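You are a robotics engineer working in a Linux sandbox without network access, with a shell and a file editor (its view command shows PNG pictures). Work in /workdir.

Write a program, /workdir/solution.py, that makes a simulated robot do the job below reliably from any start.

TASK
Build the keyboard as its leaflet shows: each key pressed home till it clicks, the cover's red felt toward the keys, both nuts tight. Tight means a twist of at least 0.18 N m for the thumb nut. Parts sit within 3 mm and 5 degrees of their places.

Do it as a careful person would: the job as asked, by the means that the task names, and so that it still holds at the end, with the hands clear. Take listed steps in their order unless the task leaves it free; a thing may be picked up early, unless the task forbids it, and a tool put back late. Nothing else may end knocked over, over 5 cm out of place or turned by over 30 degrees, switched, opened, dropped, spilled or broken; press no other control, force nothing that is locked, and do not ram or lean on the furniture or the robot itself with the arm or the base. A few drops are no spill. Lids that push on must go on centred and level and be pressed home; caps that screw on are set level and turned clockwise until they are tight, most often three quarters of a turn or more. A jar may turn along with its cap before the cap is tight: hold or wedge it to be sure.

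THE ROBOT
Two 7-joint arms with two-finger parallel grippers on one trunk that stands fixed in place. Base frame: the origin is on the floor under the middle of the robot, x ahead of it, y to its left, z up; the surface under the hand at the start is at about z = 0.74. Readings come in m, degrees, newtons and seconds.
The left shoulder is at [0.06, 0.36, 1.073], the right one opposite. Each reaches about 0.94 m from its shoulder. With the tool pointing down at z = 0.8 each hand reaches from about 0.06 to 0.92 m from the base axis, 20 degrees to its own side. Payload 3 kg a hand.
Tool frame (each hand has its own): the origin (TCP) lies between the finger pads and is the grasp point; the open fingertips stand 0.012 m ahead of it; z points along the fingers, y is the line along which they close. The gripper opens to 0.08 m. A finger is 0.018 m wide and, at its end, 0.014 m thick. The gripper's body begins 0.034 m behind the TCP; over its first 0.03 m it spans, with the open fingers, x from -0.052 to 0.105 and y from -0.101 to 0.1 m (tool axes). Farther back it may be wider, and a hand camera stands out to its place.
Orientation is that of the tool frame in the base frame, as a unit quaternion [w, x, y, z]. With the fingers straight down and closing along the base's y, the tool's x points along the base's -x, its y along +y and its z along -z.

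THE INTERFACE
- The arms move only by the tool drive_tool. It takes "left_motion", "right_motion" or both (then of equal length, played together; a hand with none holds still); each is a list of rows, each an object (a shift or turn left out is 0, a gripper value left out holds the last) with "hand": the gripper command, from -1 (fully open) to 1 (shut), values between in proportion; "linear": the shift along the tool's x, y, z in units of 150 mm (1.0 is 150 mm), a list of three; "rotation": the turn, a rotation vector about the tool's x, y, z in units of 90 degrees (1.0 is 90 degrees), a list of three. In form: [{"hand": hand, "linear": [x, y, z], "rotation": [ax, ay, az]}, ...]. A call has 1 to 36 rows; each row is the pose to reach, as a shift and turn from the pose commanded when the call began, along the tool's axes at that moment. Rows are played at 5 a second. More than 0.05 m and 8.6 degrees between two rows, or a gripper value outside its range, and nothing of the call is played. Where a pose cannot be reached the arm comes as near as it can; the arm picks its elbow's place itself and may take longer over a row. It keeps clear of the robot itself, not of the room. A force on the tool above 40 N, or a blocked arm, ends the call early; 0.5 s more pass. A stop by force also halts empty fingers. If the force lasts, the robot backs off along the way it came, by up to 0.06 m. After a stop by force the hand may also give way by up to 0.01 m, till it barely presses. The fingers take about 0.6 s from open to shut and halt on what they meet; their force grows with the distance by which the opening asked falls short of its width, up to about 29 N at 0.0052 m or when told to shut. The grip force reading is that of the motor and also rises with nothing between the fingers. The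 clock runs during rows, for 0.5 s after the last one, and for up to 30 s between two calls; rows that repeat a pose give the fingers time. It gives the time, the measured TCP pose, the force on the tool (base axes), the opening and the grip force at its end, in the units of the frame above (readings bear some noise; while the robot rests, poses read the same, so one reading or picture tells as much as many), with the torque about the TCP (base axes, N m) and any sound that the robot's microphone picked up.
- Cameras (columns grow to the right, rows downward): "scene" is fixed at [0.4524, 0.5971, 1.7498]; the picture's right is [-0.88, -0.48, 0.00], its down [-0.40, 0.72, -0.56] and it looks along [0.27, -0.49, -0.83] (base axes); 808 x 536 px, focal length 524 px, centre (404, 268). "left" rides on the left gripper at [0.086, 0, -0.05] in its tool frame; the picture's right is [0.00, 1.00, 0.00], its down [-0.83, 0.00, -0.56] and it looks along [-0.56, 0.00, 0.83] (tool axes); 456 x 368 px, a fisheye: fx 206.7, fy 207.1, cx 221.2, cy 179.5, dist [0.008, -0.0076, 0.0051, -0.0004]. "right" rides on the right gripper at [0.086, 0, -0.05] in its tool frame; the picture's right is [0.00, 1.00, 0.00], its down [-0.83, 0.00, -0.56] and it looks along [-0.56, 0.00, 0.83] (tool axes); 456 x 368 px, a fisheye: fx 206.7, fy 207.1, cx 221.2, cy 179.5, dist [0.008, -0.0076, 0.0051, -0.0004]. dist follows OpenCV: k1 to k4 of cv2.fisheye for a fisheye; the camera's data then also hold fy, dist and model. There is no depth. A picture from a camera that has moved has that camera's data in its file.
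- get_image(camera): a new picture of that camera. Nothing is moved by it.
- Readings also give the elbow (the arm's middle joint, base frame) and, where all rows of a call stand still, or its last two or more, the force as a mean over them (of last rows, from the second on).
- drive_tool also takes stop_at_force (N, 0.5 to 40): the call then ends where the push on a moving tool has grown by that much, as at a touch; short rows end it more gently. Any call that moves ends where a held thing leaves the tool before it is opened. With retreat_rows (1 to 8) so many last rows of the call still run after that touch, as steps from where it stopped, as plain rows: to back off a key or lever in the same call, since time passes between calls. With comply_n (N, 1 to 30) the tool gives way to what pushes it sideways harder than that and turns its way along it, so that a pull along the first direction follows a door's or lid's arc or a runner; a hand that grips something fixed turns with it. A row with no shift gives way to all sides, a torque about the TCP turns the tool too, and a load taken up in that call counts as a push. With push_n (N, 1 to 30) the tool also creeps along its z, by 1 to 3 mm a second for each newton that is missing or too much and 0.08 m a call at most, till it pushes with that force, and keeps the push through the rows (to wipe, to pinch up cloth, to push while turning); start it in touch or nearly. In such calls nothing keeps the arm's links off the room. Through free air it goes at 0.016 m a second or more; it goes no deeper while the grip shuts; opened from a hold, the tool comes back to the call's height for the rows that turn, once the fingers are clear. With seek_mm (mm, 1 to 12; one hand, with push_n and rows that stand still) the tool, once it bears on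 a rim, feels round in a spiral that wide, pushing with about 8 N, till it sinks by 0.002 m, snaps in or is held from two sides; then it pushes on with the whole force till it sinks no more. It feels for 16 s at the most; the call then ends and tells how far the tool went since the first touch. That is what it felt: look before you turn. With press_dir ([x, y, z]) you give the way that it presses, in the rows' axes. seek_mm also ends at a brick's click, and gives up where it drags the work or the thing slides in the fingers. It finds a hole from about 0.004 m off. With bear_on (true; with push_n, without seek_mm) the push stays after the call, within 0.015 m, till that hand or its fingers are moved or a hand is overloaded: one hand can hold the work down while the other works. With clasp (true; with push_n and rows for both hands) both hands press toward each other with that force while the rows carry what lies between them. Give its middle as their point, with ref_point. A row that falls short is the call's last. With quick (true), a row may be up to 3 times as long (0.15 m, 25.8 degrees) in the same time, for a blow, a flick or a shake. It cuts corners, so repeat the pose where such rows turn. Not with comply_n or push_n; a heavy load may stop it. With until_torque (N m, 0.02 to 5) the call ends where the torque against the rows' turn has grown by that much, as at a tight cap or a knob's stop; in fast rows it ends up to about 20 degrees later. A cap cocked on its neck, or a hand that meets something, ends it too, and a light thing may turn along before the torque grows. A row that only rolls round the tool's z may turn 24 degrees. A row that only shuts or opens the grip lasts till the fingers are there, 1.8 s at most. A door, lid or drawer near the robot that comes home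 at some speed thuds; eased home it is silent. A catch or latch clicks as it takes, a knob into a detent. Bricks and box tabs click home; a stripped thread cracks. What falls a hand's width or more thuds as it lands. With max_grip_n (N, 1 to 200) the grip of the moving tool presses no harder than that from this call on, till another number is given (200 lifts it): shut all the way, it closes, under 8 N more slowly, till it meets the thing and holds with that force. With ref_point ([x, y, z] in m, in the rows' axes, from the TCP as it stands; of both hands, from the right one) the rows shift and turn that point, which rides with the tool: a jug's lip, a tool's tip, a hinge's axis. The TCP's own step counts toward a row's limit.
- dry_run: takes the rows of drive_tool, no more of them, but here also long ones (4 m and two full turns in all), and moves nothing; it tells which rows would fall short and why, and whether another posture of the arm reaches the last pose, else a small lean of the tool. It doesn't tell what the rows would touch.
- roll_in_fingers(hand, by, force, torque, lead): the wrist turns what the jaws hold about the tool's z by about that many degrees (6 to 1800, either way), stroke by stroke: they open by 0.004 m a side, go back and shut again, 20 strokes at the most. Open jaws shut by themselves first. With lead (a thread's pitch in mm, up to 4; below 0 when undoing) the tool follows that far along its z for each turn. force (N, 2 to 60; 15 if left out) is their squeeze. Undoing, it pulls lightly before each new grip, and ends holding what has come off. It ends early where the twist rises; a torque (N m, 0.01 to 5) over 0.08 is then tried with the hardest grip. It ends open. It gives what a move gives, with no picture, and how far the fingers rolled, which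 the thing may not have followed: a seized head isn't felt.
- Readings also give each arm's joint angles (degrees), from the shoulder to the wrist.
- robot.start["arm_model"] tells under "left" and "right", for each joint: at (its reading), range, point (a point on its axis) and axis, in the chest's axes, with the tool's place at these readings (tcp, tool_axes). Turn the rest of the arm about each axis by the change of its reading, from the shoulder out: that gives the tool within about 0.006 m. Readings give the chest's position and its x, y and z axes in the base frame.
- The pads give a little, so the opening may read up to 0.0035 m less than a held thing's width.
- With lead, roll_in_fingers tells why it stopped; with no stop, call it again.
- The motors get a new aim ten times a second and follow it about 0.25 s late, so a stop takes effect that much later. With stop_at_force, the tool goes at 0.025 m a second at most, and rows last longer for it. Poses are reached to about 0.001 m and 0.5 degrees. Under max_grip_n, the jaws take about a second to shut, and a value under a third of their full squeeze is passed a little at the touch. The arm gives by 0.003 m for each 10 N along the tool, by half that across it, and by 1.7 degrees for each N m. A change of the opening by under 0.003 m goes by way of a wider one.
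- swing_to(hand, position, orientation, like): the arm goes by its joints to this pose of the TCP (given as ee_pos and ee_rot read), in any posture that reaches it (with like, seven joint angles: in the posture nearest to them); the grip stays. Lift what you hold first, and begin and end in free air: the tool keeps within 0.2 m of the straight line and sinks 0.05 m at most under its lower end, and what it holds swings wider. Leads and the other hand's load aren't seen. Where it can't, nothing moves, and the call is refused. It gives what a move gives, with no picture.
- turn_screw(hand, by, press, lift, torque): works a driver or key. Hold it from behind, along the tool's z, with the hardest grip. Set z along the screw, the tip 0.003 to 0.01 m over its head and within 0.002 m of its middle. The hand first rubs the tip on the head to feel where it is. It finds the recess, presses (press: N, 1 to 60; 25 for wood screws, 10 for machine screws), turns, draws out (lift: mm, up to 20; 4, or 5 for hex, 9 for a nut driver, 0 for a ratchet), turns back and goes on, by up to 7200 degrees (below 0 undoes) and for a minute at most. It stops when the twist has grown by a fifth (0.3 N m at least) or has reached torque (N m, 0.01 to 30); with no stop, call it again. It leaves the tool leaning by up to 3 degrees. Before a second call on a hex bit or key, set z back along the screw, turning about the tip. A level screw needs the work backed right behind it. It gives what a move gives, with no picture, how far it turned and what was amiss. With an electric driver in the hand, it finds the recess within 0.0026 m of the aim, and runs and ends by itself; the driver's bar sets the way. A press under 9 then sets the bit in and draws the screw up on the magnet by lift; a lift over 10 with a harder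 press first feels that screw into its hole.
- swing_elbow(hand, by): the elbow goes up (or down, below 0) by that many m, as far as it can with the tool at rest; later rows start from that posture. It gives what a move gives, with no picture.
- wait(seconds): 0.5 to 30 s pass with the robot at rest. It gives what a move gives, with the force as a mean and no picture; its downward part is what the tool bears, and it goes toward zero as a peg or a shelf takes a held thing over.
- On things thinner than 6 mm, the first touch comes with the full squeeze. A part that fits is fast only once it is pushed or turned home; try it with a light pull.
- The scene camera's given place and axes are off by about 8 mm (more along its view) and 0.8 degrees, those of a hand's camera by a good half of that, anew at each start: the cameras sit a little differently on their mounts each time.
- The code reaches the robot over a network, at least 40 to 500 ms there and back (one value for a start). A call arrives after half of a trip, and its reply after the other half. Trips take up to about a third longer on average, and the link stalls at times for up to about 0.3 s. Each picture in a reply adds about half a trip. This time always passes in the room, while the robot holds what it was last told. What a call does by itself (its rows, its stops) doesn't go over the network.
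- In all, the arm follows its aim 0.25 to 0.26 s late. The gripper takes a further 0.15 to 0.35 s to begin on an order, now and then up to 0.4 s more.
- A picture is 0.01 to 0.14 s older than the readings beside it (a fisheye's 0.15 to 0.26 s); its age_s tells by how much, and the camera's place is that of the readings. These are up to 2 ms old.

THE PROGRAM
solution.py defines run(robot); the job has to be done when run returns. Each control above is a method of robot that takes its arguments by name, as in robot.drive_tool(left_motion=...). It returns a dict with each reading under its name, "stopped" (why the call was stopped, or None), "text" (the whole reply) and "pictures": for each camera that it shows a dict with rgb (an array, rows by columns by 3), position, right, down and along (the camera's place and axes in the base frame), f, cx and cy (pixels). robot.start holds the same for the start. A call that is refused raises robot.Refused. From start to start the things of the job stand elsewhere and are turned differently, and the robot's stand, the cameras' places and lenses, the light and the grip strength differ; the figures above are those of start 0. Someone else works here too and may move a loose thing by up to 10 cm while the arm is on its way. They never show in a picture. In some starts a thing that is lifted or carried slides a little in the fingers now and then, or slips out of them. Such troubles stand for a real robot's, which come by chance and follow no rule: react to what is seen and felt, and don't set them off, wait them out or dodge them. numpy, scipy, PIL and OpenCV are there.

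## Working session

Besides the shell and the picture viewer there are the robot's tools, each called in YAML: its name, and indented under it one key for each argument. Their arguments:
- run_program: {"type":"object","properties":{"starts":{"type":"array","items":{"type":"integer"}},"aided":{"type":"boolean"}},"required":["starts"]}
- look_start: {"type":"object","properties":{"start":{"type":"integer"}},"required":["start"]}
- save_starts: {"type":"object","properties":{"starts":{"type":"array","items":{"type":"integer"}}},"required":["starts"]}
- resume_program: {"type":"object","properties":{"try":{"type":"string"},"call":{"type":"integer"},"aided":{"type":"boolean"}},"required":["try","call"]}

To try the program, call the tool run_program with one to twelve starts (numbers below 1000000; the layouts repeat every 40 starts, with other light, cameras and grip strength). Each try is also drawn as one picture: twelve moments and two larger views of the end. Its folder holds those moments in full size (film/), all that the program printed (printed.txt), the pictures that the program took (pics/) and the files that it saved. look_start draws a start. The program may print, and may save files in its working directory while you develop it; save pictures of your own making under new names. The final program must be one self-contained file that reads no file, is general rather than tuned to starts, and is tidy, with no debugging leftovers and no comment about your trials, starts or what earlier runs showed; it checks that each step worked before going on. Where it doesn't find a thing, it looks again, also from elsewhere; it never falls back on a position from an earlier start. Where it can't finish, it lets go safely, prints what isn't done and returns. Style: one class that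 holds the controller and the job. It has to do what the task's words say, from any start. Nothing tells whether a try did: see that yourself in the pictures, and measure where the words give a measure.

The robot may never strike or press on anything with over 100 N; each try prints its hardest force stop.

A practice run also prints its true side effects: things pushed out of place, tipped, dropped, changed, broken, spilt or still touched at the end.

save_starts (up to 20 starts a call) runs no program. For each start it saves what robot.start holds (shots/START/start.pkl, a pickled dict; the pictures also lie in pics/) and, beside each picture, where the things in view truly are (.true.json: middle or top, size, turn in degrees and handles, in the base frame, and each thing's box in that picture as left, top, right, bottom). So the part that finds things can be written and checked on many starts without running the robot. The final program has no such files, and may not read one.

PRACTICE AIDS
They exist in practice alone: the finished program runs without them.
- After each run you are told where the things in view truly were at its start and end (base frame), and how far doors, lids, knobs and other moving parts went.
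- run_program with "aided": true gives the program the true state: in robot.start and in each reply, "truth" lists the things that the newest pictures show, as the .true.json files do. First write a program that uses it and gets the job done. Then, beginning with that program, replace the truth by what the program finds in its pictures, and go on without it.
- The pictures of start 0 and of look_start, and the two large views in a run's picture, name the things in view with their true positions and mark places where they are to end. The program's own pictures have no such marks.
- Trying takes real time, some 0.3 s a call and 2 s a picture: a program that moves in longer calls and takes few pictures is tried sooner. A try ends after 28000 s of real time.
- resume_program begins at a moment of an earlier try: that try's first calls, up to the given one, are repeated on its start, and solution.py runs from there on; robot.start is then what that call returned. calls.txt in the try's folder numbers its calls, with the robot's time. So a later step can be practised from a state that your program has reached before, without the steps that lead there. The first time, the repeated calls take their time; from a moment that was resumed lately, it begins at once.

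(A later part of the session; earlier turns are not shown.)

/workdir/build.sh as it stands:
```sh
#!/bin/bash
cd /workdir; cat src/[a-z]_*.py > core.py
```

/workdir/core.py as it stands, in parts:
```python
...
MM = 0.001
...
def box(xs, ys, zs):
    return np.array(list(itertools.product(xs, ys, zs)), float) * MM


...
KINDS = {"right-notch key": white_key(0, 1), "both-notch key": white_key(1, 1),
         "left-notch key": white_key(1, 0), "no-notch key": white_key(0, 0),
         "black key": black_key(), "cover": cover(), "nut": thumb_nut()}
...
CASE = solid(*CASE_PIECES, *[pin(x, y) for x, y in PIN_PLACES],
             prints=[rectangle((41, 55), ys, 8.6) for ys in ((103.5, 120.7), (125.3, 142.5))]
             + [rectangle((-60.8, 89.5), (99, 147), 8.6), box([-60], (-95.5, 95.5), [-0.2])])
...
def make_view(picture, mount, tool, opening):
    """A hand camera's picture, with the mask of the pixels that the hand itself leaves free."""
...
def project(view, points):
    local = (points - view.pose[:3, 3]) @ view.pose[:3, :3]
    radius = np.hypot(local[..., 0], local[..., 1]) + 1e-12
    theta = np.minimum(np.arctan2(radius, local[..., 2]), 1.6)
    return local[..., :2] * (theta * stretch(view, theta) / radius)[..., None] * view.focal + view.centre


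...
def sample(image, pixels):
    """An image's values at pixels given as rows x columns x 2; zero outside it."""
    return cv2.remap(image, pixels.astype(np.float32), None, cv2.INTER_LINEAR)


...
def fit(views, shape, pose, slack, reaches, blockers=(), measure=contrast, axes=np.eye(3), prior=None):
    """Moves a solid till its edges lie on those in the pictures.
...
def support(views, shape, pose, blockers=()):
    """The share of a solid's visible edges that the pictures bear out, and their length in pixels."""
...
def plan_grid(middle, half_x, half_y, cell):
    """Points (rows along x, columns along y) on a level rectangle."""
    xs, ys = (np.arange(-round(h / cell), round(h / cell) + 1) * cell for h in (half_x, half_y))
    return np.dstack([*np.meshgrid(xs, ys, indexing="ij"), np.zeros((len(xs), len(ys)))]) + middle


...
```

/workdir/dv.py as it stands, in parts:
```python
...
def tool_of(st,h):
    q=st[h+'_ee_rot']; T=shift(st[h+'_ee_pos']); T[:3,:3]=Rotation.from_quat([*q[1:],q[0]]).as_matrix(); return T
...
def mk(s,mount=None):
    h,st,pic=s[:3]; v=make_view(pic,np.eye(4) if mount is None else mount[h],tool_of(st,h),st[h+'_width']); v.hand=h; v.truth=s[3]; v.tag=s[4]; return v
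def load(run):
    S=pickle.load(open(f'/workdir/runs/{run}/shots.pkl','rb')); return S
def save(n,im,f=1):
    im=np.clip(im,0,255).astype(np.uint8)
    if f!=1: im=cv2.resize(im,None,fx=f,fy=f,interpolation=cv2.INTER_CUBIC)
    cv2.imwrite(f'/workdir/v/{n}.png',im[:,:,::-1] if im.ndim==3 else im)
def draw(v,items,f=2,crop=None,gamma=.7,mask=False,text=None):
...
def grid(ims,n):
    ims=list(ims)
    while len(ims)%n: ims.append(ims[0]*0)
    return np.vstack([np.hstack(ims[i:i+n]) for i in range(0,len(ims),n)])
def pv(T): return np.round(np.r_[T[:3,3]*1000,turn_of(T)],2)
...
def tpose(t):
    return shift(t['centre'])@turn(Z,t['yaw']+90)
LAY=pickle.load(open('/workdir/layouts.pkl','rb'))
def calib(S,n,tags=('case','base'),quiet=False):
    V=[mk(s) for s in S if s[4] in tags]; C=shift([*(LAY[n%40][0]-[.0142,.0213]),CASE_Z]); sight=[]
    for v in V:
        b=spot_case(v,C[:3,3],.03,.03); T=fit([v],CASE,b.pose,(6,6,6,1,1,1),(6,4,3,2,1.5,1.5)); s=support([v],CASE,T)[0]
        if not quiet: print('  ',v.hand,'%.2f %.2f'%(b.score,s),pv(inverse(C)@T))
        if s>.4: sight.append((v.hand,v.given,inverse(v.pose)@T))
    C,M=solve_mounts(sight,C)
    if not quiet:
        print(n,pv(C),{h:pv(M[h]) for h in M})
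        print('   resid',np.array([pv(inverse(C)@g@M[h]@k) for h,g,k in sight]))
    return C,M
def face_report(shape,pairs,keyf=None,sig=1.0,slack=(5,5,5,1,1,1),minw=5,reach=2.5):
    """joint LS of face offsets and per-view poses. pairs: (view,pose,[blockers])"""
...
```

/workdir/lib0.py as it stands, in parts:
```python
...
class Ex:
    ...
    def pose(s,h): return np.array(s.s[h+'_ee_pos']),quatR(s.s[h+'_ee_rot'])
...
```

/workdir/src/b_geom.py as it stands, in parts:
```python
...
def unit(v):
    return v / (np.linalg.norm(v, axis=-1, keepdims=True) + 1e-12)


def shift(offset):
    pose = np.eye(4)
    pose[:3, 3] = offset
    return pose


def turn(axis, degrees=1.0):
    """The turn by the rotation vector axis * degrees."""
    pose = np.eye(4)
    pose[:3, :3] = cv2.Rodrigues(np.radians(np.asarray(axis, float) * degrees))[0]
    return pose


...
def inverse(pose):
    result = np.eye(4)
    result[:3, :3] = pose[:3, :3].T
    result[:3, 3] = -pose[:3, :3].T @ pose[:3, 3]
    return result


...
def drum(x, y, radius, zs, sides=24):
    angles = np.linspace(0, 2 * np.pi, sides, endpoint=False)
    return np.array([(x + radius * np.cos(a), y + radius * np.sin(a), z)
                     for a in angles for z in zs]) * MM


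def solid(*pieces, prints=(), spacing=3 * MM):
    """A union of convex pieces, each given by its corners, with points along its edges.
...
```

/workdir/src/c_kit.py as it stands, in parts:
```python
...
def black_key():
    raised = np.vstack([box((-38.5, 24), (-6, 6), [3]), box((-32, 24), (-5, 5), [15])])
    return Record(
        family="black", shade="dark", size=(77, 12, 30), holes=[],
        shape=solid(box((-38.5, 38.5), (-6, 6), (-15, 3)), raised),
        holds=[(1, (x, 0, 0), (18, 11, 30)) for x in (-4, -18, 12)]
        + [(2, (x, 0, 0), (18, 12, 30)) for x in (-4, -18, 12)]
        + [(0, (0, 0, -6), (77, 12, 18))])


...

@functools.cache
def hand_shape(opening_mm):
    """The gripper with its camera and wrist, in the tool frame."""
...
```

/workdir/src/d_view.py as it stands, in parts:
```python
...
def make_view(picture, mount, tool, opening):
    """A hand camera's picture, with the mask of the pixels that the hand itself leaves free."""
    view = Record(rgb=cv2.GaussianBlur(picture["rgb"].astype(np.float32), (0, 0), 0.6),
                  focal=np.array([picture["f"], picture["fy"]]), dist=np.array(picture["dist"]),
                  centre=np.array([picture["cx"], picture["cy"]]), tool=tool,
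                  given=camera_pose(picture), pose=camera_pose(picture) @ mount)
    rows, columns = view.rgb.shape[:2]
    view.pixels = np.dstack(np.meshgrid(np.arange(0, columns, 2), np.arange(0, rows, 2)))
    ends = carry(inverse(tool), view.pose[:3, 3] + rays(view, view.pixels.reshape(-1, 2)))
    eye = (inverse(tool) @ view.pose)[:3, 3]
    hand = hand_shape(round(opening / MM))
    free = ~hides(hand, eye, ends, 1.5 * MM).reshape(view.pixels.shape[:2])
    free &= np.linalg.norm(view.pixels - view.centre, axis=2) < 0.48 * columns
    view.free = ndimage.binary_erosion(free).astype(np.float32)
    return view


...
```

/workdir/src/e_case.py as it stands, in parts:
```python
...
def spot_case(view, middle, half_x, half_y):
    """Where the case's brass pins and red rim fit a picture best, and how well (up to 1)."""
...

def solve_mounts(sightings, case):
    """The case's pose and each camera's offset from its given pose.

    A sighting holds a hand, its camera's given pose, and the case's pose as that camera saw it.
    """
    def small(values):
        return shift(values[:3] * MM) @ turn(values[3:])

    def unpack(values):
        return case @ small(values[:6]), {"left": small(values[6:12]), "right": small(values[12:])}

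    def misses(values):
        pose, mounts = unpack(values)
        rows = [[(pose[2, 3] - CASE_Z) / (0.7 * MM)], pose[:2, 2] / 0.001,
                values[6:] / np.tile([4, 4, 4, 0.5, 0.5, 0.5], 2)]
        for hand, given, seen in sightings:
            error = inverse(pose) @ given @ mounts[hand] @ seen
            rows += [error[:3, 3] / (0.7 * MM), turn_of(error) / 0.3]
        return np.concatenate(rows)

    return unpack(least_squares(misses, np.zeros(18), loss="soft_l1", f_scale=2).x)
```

View /workdir/v/a.png

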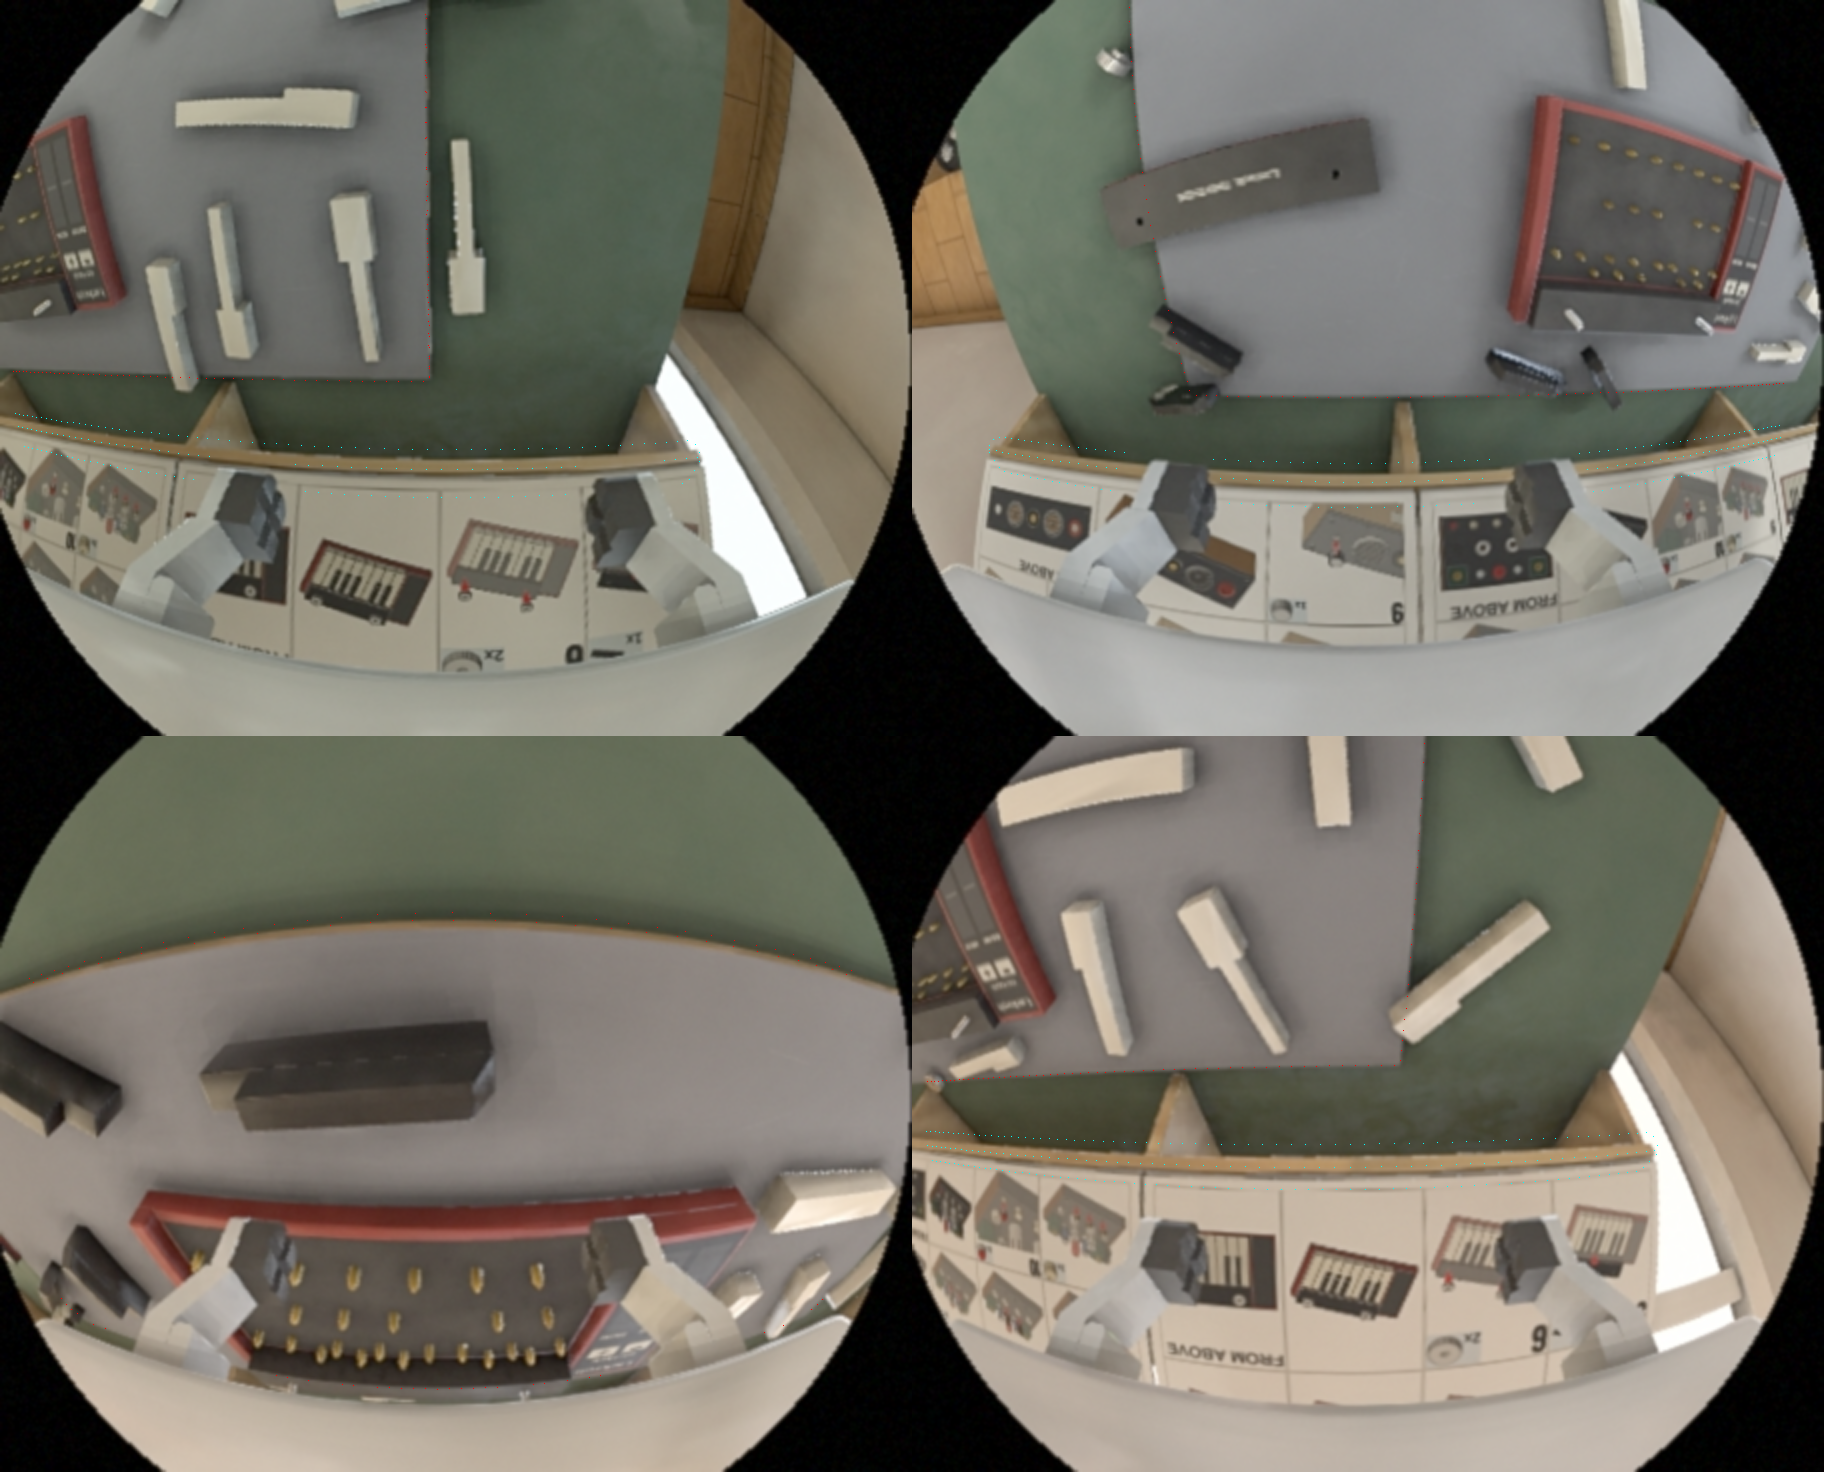

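```bash
cd /workdir && cat > t17.py <<'E'
from dv import *
for r,i in (('006_start0',13),('007_start0',3),('008_start0',8)):
    for t in load(r)[i][3]:
        if abs(t['centre'][0]-.74)<.08 and abs(t['centre'][1]+.07)<.1: print(r,t['name'],t['centre'],t['foot_top_z'],t['yaw'])
cal=pickle.load(open('cal.pkl','rb')); S=load('005_start2')[0]; C,M=cal[2]; ims=[]
for s in S[10:12]:
    v=mk(s,M); T=fit([v],CASE,C,(6,6,6,1,1,1),(6,4,3,2,1.5,1.5)); print(pv(inverse(C)@T),support([v],CASE,T),s[1]['time_s'],s[2]['age_s'],s[2]['f'],s[2]['cx'],s[2]['cy'],s[2]['dist']); ims.append(draw(v,[(CASE,T)],f=3)[100:900,200:1100])
save('a',grid(ims,2))
E
python t17.py
```

```text
006_start0 white piano key [0.71, -0.036, 0.775] [0.766, 0.784] -90.0
006_start0 white piano key [0.71, 0.01, 0.776] [0.767, 0.786] -90.0
006_start0 white piano key [0.71, -0.013, 0.775] [0.766, 0.784] -90.0
007_start0 white piano key [0.71, -0.036, 0.775] [0.766, 0.784] -90.0
007_start0 white piano key [0.71, 0.011, 0.775] [0.766, 0.784] -90.0
007_start0 white piano key [0.71, -0.013, 0.775] [0.766, 0.784] -90.0
007_start0 black piano key [0.732, -0.025, 0.781] [0.766, 0.796] -90.0
008_start0 hinge cover [0.781, -0.072, 0.797] [0.784, 0.81] -90.0
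008_start0 white piano key [0.711, -0.036, 0.775] [0.766, 0.784] -90.0
008_start0 white piano key [0.711, 0.011, 0.775] [0.766, 0.784] -90.0
008_start0 white piano key [0.711, -0.013, 0.775] [0.766, 0.784] -90.0
008_start0 black piano key [0.731, -0.026, 0.791] [0.783, 0.798] 114.0
008_start0 thumb nut [0.789, -0.142, 0.803] [0.797, 0.81] 124.0
[ 5.96 -3.4  -5.95 -0.48 -0.15 -0.17] (np.float64(0.7132678082792722), np.float64(2427.7472173379315)) 13.0 0.217 206.7 221.2 179.5 [ 0.01 -0.01  0.01 -0.  ]
[ 1.64 -8.63 -6.26 -0.27  0.33 -0.17] (np.float64(0.595615521017583), np.float64(2144.816964864164)) 15.2 0.221 206.7 221.2 179.5 [ 0.01 -0.01  0.01 -0.  ]
```

View /workdir/v/a.png

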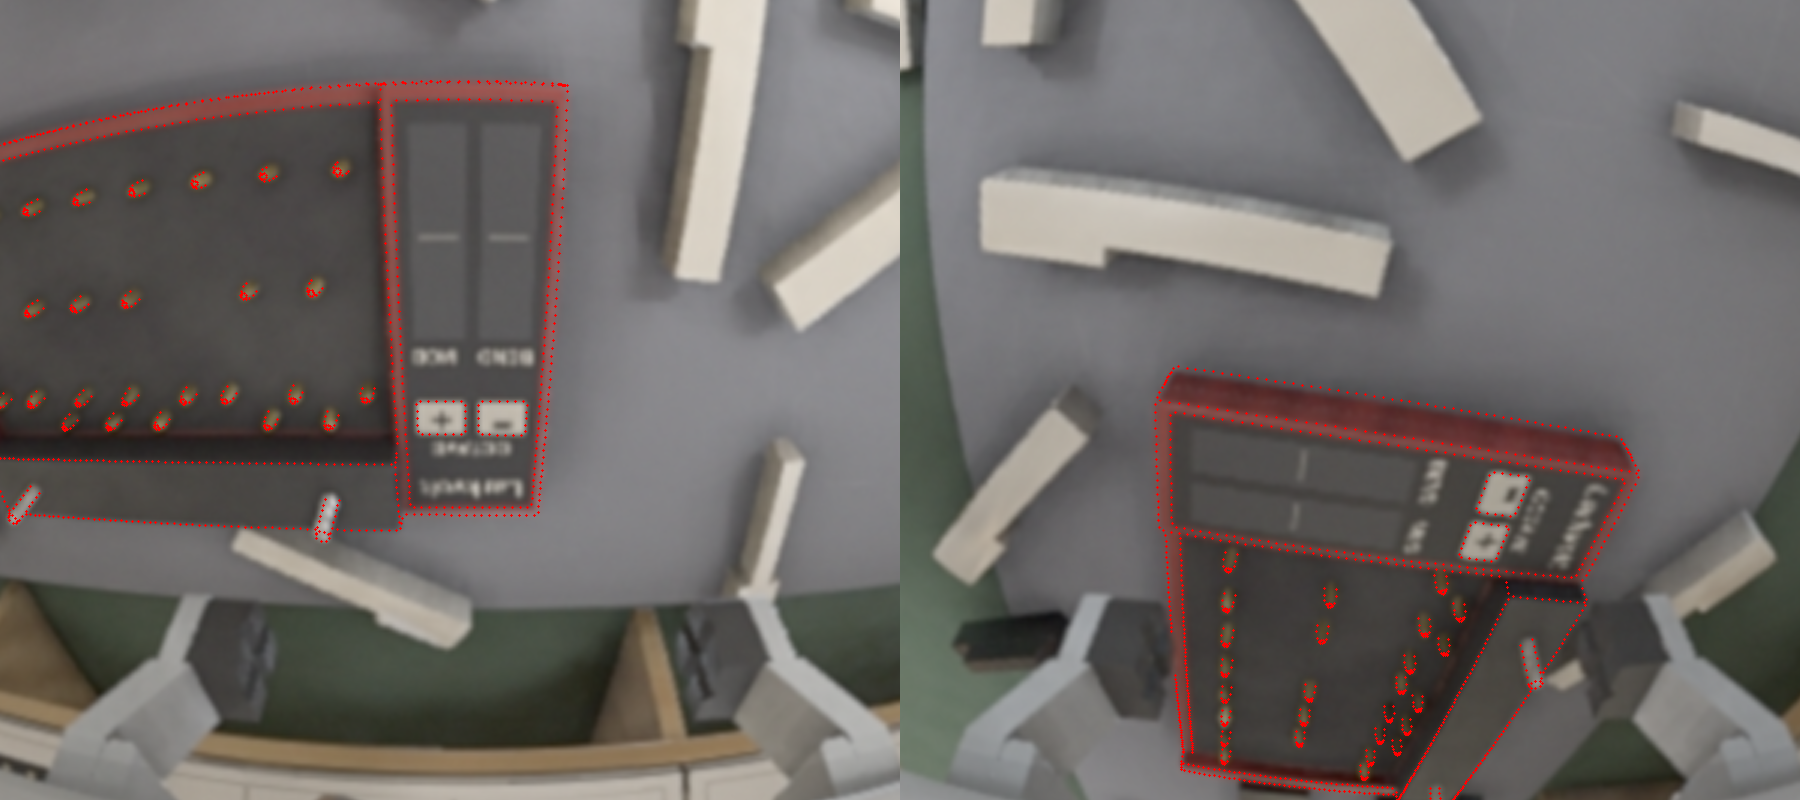

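```bash
cd /workdir && cat > t17.py <<'E'
from dv import *
cal=pickle.load(open('cal.pkl','rb'))
for n,i in ((2,10),(18,10),(28,10),(35,18)):
    S=load(f'005_start{n}')[0]; C,M=cal[n]; i=[k for k,s in enumerate(S) if s[4]=='case'][0 if i==10 else 2]
    v=mk(S[i],M); T=fit([v],CASE,C,(16,16,16,2,2,2),(6,6,4,4,3,2,1.5,1.5)); f0=v.focal.copy(); out=[]
    for k in (.97,.985,1,1.015,1.03):
        v.focal=f0*k; U=fit([v],CASE,T,(16,16,16,2,2,2),(4,3,2,2,1.5,1.5)); out.append(round(support([v],CASE,U)[0],3))
    print(n,out,f0)
S=load('004_start0'); C,M=cal[0]
W=[k for k in KINDS if 'notch' in k]; PP={}
for s in S[13:23]:
    v=mk(s,M)
    for t in v.truth:
        if 'white' in t['name'] and t['tilt']==0 and np.linalg.norm(np.array(t['centre'])-v.pose[:3,3])<.19:
            r=[(support([v],KINDS[k].shape,T)[0],k,T) for k in W for T in [fit([v],KINDS[k].shape,tpose(t),(5,5,5,3,3,3),(4,3,2,1.5,1.5))]]
            b=max(r,key=lambda x:x[0]); print(t['centre'],b[1],np.round([x[0] for x in r],2),pv(inverse(tpose(t))@b[2])); PP.setdefault(b[1],[]).append((v,b[2]))
for k in PP: print(k); face_report(KINDS[k].shape,PP[k],slack=(1,1,1,.5,.5,.5))
E
python t17.py
```

```text
2 [np.float64(0.555), np.float64(0.716), np.float64(0.713), np.float64(0.71), np.float64(0.7)] [206.7 207.1]
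18 [0.0, 0.0, 0.0, 0.0, 0.0] [206.7 207.1]
28 [np.float64(0.738), np.float64(0.73), np.float64(0.729), np.float64(0.725), np.float64(0.724)] [206.7 207.1]
35 [np.float64(0.696), np.float64(0.69), np.float64(0.686), np.float64(0.674), np.float64(0.666)] [206.7 207.1]
[0.793, 0.128, 0.761] right-notch key [0.85 0.71 0.47 0.69] [-0.25  0.9   1.34 -0.09  0.63  0.19]
[0.8, 0.234, 0.761] both-notch key [0.69 0.79 0.62 0.53] [ 0.24  1.55 -1.1   0.97 -0.02  0.01]
[0.661, 0.164, 0.761] right-notch key [0. 0. 0. 0.] [0. 0. 0. 0. 0. 0.]
[0.645, 0.295, 0.761] left-notch key [0.45 0.59 0.85 0.62] [-0.28  0.08  0.1   0.73  0.56  0.19]
[0.793, 0.128, 0.761] right-notch key [0.8  0.61 0.51 0.69] [ 0.54  0.36 -1.46 -1.12 -0.05  0.1 ]
[0.8, 0.234, 0.761] both-notch key [0.62 0.82 0.73 0.52] [ 0.05  0.86 -0.77  0.02  0.27 -0.13]
[0.661, 0.164, 0.761] right-notch key [0.76 0.52 0.52 0.76] [-0.13  0.37 -0.37 -0.91 -0.08 -0.21]
[0.624, 0.381, 0.749] both-notch key [0.66 0.83 0.66 0.46] [ 0.49 -0.58  0.32 -0.79 -0.94  0.7 ]
[0.645, 0.295, 0.761] left-notch key [0.46 0.65 0.89 0.7 ] [-0.28  0.75  0.84 -0.25  1.23  0.11]
[0.645, 0.295, 0.761] left-notch key [0.42 0.58 0.8  0.65] [-0.35  1.32 -1.25  1.11 -0.38 -0.17]
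[0.661, 0.164, 0.761] no-notch key [0.51 0.4  0.64 0.81] [-0.64  0.14 -1.06  1.21  0.33  0.02]
[0.661, 0.164, 0.761] no-notch key [0.51 0.33 0.66 0.85] [-1.01 -1.21  0.12  0.33 -1.49 -0.59]
[0.624, 0.381, 0.749] right-notch key [0. 0. 0. 0.] [0. 0. 0. 0. 0. 0.]
[0.645, 0.295, 0.761] left-notch key [0.23 0.54 0.84 0.57] [ 0.48 -0.01  2.48 -0.04  0.56  0.29]
[0.8, 0.234, 0.761] both-notch key [0.58 0.82 0.68 0.45] [ 0.45  0.48 -0.57 -1.14  0.19 -0.15]
[0.624, 0.381, 0.749] both-notch key [0.72 0.85 0.56 0.4 ] [-0.4  -0.47 -0.78  0.88 -0.35  0.15]
[0.624, 0.381, 0.749] both-notch key [0.5  0.79 0.6  0.37] [ 1.2  -0.73  0.67 -0.75 -0.92  0.58]
[0.645, 0.295, 0.761] left-notch key [0.52 0.67 0.85 0.67] [-0.27  1.16  0.03 -0.15  0.72  0.1 ]
[0.661, 0.164, 0.761] no-notch key [0.6  0.48 0.66 0.78] [-1.03 -0.2  -0.72  0.46  0.14  0.09]
[0.624, 0.381, 0.749] both-notch key [0.59 0.79 0.6  0.42] [ 0.42 -1.18 -0.4  -0.52 -0.27  0.47]
[0.645, 0.295, 0.761] left-notch key [0.52 0.68 0.82 0.66] [-0.34  1.22 -0.31 -0.18  0.36  0.17]
[0.661, 0.164, 0.761] no-notch key [0.6  0.5  0.67 0.77] [-0.6   0.06 -1.    0.57 -0.14 -0.51]
right-notch key
[-1.0, 0.0, 0.0] 60.0: -0.16 (24) | [0.0, -1.0, 0.0] 11.0: -0.01 (27) | [0.0, -1.0, 0.0] 4.8: +0.29 (21) | [0.0, 0.0, -1.0] 9.0: -0.03 (5) | [0.0, 0.0, 1.0] 9.0: -0.31 (15) | [0.0, 1.0, 0.0] 11.0: +0.19 (90) | 
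mean pose step [-0.07 -0.05 -0.05  0.02  0.01  0.03]
both-notch key
[-1.0, 0.0, 0.0] 60.0: -0.01 (31) | [0.0, -1.0, 0.0] 11.0: +0.12 (56) | [0.0, -1.0, 0.0] 4.7: +0.22 (56) | [0.0, -1.0, 0.0] 4.8: +0.20 (72) | [0.0, 0.0, -1.0] 9.0: -0.34 (16) | [0.0, 0.0, 1.0] 9.0: -0.22 (79) | [0.0, 1.0, 0.0] 11.0: +0.13 (66) | [0.0, 1.0, 0.0] 4.7: +0.18 (61) | [0.0, 1.0, 0.0] 4.8: +0.19 (73) | [1.0, 0.0, 0.0] -18.0: +0.04 (16) | [1.0, 0.0, 0.0] 60.0: -0.17 (20) | 
mean pose step [-0.02 -0.    0.02 -0.05  0.02  0.  ]
left-notch key
[-1.0, 0.0, 0.0] 60.0: -0.06 (43) | [0.0, -1.0, 0.0] 11.0: +0.09 (212) | [0.0, 0.0, -1.0] 9.0: -0.12 (9) | [0.0, 0.0, 1.0] 9.0: -0.20 (44) | [0.0, 1.0, 0.0] 11.0: -0.03 (105) | [0.0, 1.0, 0.0] 4.7: +0.13 (59) | [0.0, 1.0, 0.0] 4.8: +0.14 (38) | [1.0, 0.0, 0.0] -18.0: -0.46 (5) | [1.0, 0.0, 0.0] 60.0: -0.02 (26) | 
mean pose step [-0.07  0.03 -0.01 -0.01 -0.01 -0.03]
no-notch key
[-1.0, 0.0, 0.0] 60.0: -0.11 (15) | [0.0, -1.0, 0.0] 11.0: +0.06 (118) | [0.0, 0.0, -1.0] 9.0: +0.02 (18) | [0.0, 0.0, 1.0] 9.0: -0.05 (71) | [0.0, 1.0, 0.0] 11.0: +0.17 (59) | [1.0, 0.0, 0.0] 60.0: -0.10 (15) | 
mean pose step [ 0.    0.03 -0.02 -0.    0.01 -0.01]
```

```bash
cd /workdir && python - <<'E'
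p='src/c_kit.py'; s=open(p).read()
a=s.index("@functools.cache"); b=s.index("STUDS = ")
s=s[:a]+'''PALM = np.vstack([box((-16, 19), (-98, 98), [-35]), box((-26, 26), (-102, 102), [-75]),
                  box((-32, 32), (-102, 102), (-100, -128))])
HAND_BODY = [PALM, box((-52, -20), (-18, 18), (-85, -45)), drum(0, 0, 55, (-290, -128), sides=8),
             np.vstack([box([x], (-16, 16), [z]) for x, z in ((101, -54), (79, -66), (115, -76), (93, -90))])]


def fingers(opening_mm):
    """Both fingers' pieces, in the tool frame like the body with its camera and wrist."""
    pieces = []
    for side in (-1, 1):
        inner, step, tip, knuckle = side * (opening_mm / 2 + np.array([0, 3, 14, 26]))
        pieces += [box((-9, 9), (inner, tip), (-7, 12.4)),
                   np.vstack([box((-9, 9), (step, tip), [-6]), box((-11, 11), (step, knuckle), (-28, -35))])]
    return pieces


@functools.cache
def hand_in_view(opening_mm):
    return solid(PALM, *fingers(opening_mm), spacing=1)


'''+s[b:]
open(p,'w').write(s)
p='src/d_view.py'; s=open(p).read(); s=s.replace("hand_shape(round","hand_in_view(round"); open(p,'w').write(s)
p='src/e_case.py'; s=open(p).read()
s=s.replace('''def solve_mounts(''','''def sight_case(view, guess):
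    """The case's pose in a picture from a camera that may sit well off its given place."""
    start = spot_case(view, guess[:3, 3], 0.03, 0.03).pose
    toward = unit(view.pose[:3, 3] - start[:3, 3]) * MM
    poses = [fit([view], CASE, shift(toward * d) @ start, (15, 15, 15, 2, 2, 2), (6, 5, 4, 3, 3, 2, 1.5))
             for d in (-10, 0, 10)]
    return max(((support([view], CASE, pose)[0], pose) for pose in poses), key=lambda found: found[0])


def solve_mounts(''')
s=s.replace("np.tile([4, 4, 4, 0.5, 0.5, 0.5], 2)","np.tile([5, 5, 8, 0.5, 0.5, 0.5], 2)")
open(p,'w').write(s)
p='dv.py'; s=open(p).read()
s=s.replace("b=spot_case(v,C[:3,3],.03,.03); T=fit([v],CASE,b.pose,(6,6,6,1,1,1),(6,4,3,2,1.5,1.5)); s=support([v],CASE,T)[0]","s,T=sight_case(v,C)").replace("'%.2f %.2f'%(b.score,s)","'%.2f'%s")
open(p,'w').write(s)
E
./build.sh; cat > t16.py <<'E'
from dv import *
cal={}
for n in (0,2,4,13,18,28,35):
    S=load('004_start0') if n==0 else load(f'005_start{n}')[0]
    C,M=cal[n]=calib(S,n,quiet=True); print(n,pv(cal[n][0]),{h:pv(m) for h,m in cal[n][1].items()})
    if n:
        for h in ('left','right'):
            o=[]
            for s in S[:10]:
                if s[0]!=h: continue
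                v=mk(s,M); T=fit([v],CASE,C,(10,10,10,.3,.3,1),(3,2,2,1.5)); q,l=support([v],CASE,T); d=C[:3,3]-v.pose[:3,3]
                if l>700: o.append('%.2f d=%.2f: %+.1f'%(q,np.linalg.norm(d),(T[:3,3]-C[:3,3])@unit(d)*1000))
            print('   ',h,o)
pickle.dump(cal,open('cal.pkl','wb'))
E
python t16.py
```

```text
0 [710.04 -70.72 765.72   0.02   0.01   0.18] {'left': array([ 2.44, -0.86, -2.69, -0.03,  0.11,  0.32]), 'right': array([ 2.29, -2.86, -1.12, -0.11, -0.1 , -0.36])}
2 [ 658.32 -121.98  765.95   -0.      0.     -0.23] {'left': array([ -2.53,   1.39, -15.18,   0.05,  -0.13,   0.05]), 'right': array([ 3.15, -2.11,  1.41,  0.04,  0.3 ,  0.18])}
    left ['0.68 d=0.45: +4.0', '0.64 d=0.47: +4.2', '0.61 d=0.40: +2.3', '0.62 d=0.63: +4.9']
    right ['0.61 d=0.49: +2.1', '0.71 d=0.37: +1.4', '0.66 d=0.28: +0.5', '0.68 d=0.42: +2.9', '0.65 d=0.49: +3.3']
4 [659.06 -21.51 765.99   0.02   0.    -0.45] {'left': array([ 3.54,  2.14,  1.28, -0.23, -0.53, -0.06]), 'right': array([ 7.77,  2.16,  4.  , -0.17,  0.04, -0.38])}
    left ['0.57 d=0.46: +2.0', '0.63 d=0.41: +1.1', '0.65 d=0.33: +0.5', '0.69 d=0.55: +5.4']
    right ['0.66 d=0.42: +3.0', '0.68 d=0.41: +2.9', '0.65 d=0.33: +2.1', '0.61 d=0.55: +5.3']
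13 [659.99 -20.96 765.95   0.01   0.01   0.24] {'left': array([ 3.52, -2.78, -3.71, -0.45, -0.03,  0.06]), 'right': array([-1.61,  3.32, -3.2 , -0.26,  0.21, -0.22])}
    left ['0.72 d=0.40: +1.4', '0.68 d=0.41: +1.2', '0.67 d=0.33: +1.2', '0.72 d=0.55: +4.6']
    right ['0.71 d=0.46: +2.1', '0.73 d=0.42: +2.1', '0.73 d=0.34: +1.8', '0.68 d=0.57: +4.7']
18 [660.54 -20.89 765.89   0.01   0.01   0.22] {'left': array([ -1.6 ,   0.49, -11.13,  -0.04,  -0.01,   0.1 ]), 'right': array([ 0.88,  4.5 , -0.34, -0.4 ,  0.31, -0.19])}
    left ['0.61 d=0.43: +1.3', '0.65 d=0.42: +1.5', '0.66 d=0.33: +1.1', '0.67 d=0.50: +3.4', '0.67 d=0.56: +3.7']
    right ['0.70 d=0.44: +2.3', '0.72 d=0.41: +2.1', '0.70 d=0.34: +1.7', '0.70 d=0.56: +3.9']
28 [710.63 -71.25 766.    -0.01  -0.01  -0.08] {'left': array([-4.6 ,  1.65, -6.81,  0.15, -0.07, -0.42]), 'right': array([-1.25, -4.5 ,  2.24, -0.3 ,  0.1 ,  0.05])}
    left ['0.69 d=0.48: +2.2', '0.65 d=0.47: +1.9', '0.66 d=0.37: +1.6', '0.67 d=0.54: +3.3', '0.67 d=0.61: +5.1']
    right ['0.69 d=0.50: +3.7', '0.67 d=0.43: +3.4', '0.67 d=0.32: +1.1', '0.71 d=0.47: +3.5', '0.64 d=0.55: +6.1']
35 [709.8   27.78 766.     0.01  -0.     0.21] {'left': array([-3.44, -4.65,  1.  , -0.32, -0.43, -0.  ]), 'right': array([ 3.81,  2.26, -3.96, -0.18,  0.43,  0.31])}
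    left ['0.55 d=0.52: +4.2', '0.67 d=0.42: +4.9', '0.67 d=0.30: +1.2', '0.64 d=0.45: +4.1', '0.61 d=0.54: +4.8']
    right ['0.66 d=0.51: +3.0', '0.68 d=0.47: +3.0', '0.72 d=0.38: +1.3', '0.62 d=0.62: +4.4']
```

```bash
cd /workdir && cat > t18.py <<'E'
from dv import *
cal=pickle.load(open('cal.pkl','rb')); PP={'black key':[],'cover':[],'nut':[]}; NAME={'black key':'black','cover':'cover','nut':'nut'}
for n in (0,2,4,13,18,28,35):
    S=load('004_start0') if n==0 else load(f'005_start{n}')[0]; C,M=cal[n]
    for s in S[2:]:
        if s[0]!='right': continue
        v=mk(s,M)
        for k in PP:
            for t in v.truth or []:
                if NAME[k] in t['name'] and t['tilt'] in (0,90) and np.linalg.norm(np.array(t['centre'])-v.pose[:3,3])<(.3 if k=='cover' else .2):
                    sh=KINDS[k].shape
                    r=[(support([v],sh,T),T) for R in ([0] if t['tilt']==0 else [90,-90]) for T in [fit([v],sh,tpose(t)@turn(X,R),(3,3,2,2,2,2),(4,3,2,1.5,1.5))]]
                    b=max(r,key=lambda x:x[0][0])
                    if b[0][0]>.35 and b[0][1]>100: PP[k].append((v,b[1],t))
for k in PP:
    print(k,len(PP[k]),np.mean([(T[:3,3]-t['centre'])*1000 for v,T,t in PP[k]],0)); face_report(KINDS[k].shape,[p[:2] for p in PP[k]],(lambda p,n:'r%.0f nz%.0f'%(np.hypot(*p[:2])*1000,n[2]) if abs(n[2])<.5 else None) if k=='nut' else None,slack=(1,1,1,.5,.5,.5))
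B=sorted(PP['black key'],key=lambda p:(-p[2]['tilt'],np.linalg.norm(p[1][:3,3]-p[0].pose[:3,3])))
B=B[:4]+[b for b in B if b[2]['tilt']==0][:4]
save('a',grid([draw(v,[(KINDS['black key'].shape,T)],f=3,crop=(T[:3,3],80),gamma=.5) for v,T,t in B],4))
E
python t18.py
```

```text
black key 61 [-0.19  0.71 -0.45]
[-0.88, 0.0, 0.48] 35.3: -0.01 (76) | [-1.0, 0.0, 0.0] 38.5: -0.22 (105) | [0.0, -1.0, 0.08] 6.2: -0.16 (341) | [0.0, -1.0, 0.0] 6.0: -0.12 (268) | [0.0, 0.0, -1.0] -3.0: +0.60 (29) | [0.0, 0.0, -1.0] 15.0: -0.27 (72) | [0.0, 0.0, 1.0] 15.0: -0.22 (134) | [0.0, 0.0, 1.0] 3.0: -0.40 (52) | [0.0, 1.0, 0.08] 6.2: -0.19 (299) | [0.0, 1.0, 0.0] 6.0: -0.16 (213) | [1.0, 0.0, 0.0] 24.0: -0.97 (25) | [1.0, 0.0, 0.0] 38.5: -0.04 (93) | 
mean pose step [-0.01 -0.   -0.02 -0.   -0.    0.01]
cover 46 [-0.22  0.71 -0.31]
[-1.0, 0.0, 0.0] 24.0: +0.08 (446) | [0.0, -1.0, 0.0] 95.5: +0.00 (72) | [0.0, 0.0, -1.0] 5.0: -0.27 (87) | [0.0, 0.0, 1.0] 5.0: -0.11 (252) | [0.0, 1.0, 0.0] 95.5: +0.05 (63) | [1.0, 0.0, 0.0] 24.0: +0.00 (293) | p[0.0, 0.0, 1.0] 5.0: +0.01 (16) | 
mean pose step [ 0.01  0.01  0.   -0.    0.   -0.  ]
nut 28 [-0.43  0.43 -0.08]
[0.0, 0.0, -1.0] 1.5: -0.05 (8) | [0.0, 0.0, 1.0] 6.5: -0.08 (46) | p[0.0, 0.0, 1.0] 6.5: -0.05 (11) | r13 nz-0: +0.00 (142) | r13 nz0: -0.02 (147) | r3 nz-0: -0.04 (42) | r3 nz0: -0.03 (16) | 
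mean pose step [ 0.02  0.01  0.01 -0.    0.    0.  ]
```

View /workdir/v/a.png

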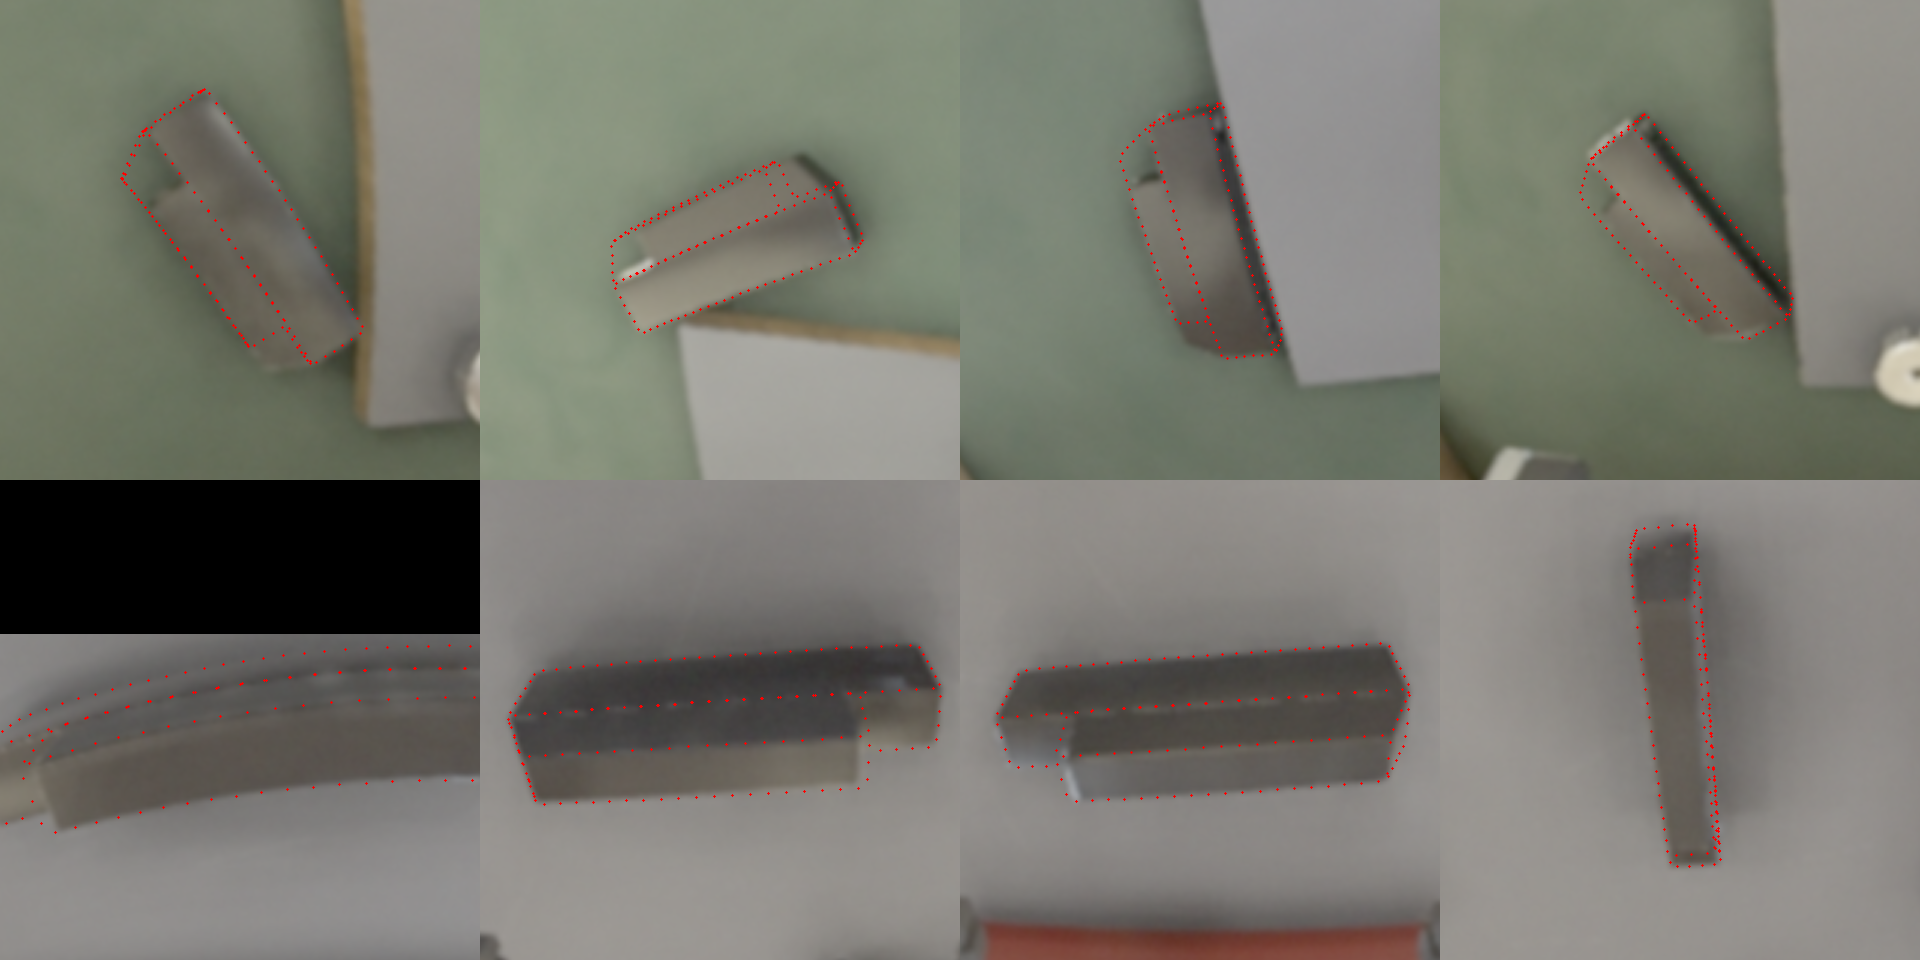

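```bash
cd /workdir && python - <<'E'
p='src/c_kit.py'; s=open(p).read()
s=s.replace("np.vstack([box((-38.5, 24), (-6, 6), [3]), box((-32, 24), (-5, 5), [15])])","np.vstack([box((-38.3, 22.7), (-5.9, 5.9), [2.6]), box((-32, 22.7), (-4.8, 4.8), [14.7])])")
s=s.replace("box((-38.5, 38.5), (-6, 6), (-15, 3))","box((-38.3, 38.5), (-5.9, 5.9), (-15, 2.7))")
a=s.index("BOARD = ")
s=s[:a]+'''BOARD = solid(box((-161, 179.5), (-368.7, 411.3), (-26, -14)), spacing=10 * MM)
STAND = solid(np.vstack([box([x], (-578, 620), [z]) for x, z in ((190, 56), (190, 76), (356, 336), (380, 56))]),
              *[box((190, 380), (y - 9, y + 9), (-26, 60)) for y in (-569, -179, 221, 611)], spacing=1)
'''
open(p,'w').write(s)
E
./build.sh; cat > t19.py <<'E'
from dv import *
A=np.array([[*t['centre'][:2],*(np.array(t['centre'][:2])-c)] for c,T in LAY.values() for t in T]); print(A.min(0)*1000,A.max(0)*1000)
ims=[]
for n in (0,34,2):
    st=pickle.load(open(f'shots/{n}/start.pkl','rb')); g=plan_grid(np.array([.65,0,.74]),.6,.95,.003); o=0;w=1e-9
    for h in ('left','right'):
        v=make_view(st['pictures'][h],np.eye(4),tool_of(st,h),.08); u=project(v,g); f=sample(v.free,u/2)/np.linalg.norm(g-v.pose[:3,3],axis=2)**8; o=o+sample(v.rgb,u)*f[...,None]; w=w+f
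    im=(255*(o/w[...,None]/255)**.7); 
    for k in range(0,401,1):
        x=.05+k*.003
        if abs(x*10-round(x*10))<.015: im[k,::6]=255
    for k in range(im.shape[1]):
        y=(k-317)*.003
        if abs(y*10-round(y*10))<.015: im[::6,k]=255
    ims.append(im[::-1,::-1])
save('a',np.hstack(ims))
E
python t19.py
```

```text
[ 372. -564. -302. -508.] [917. 558. 162. 458.]
```

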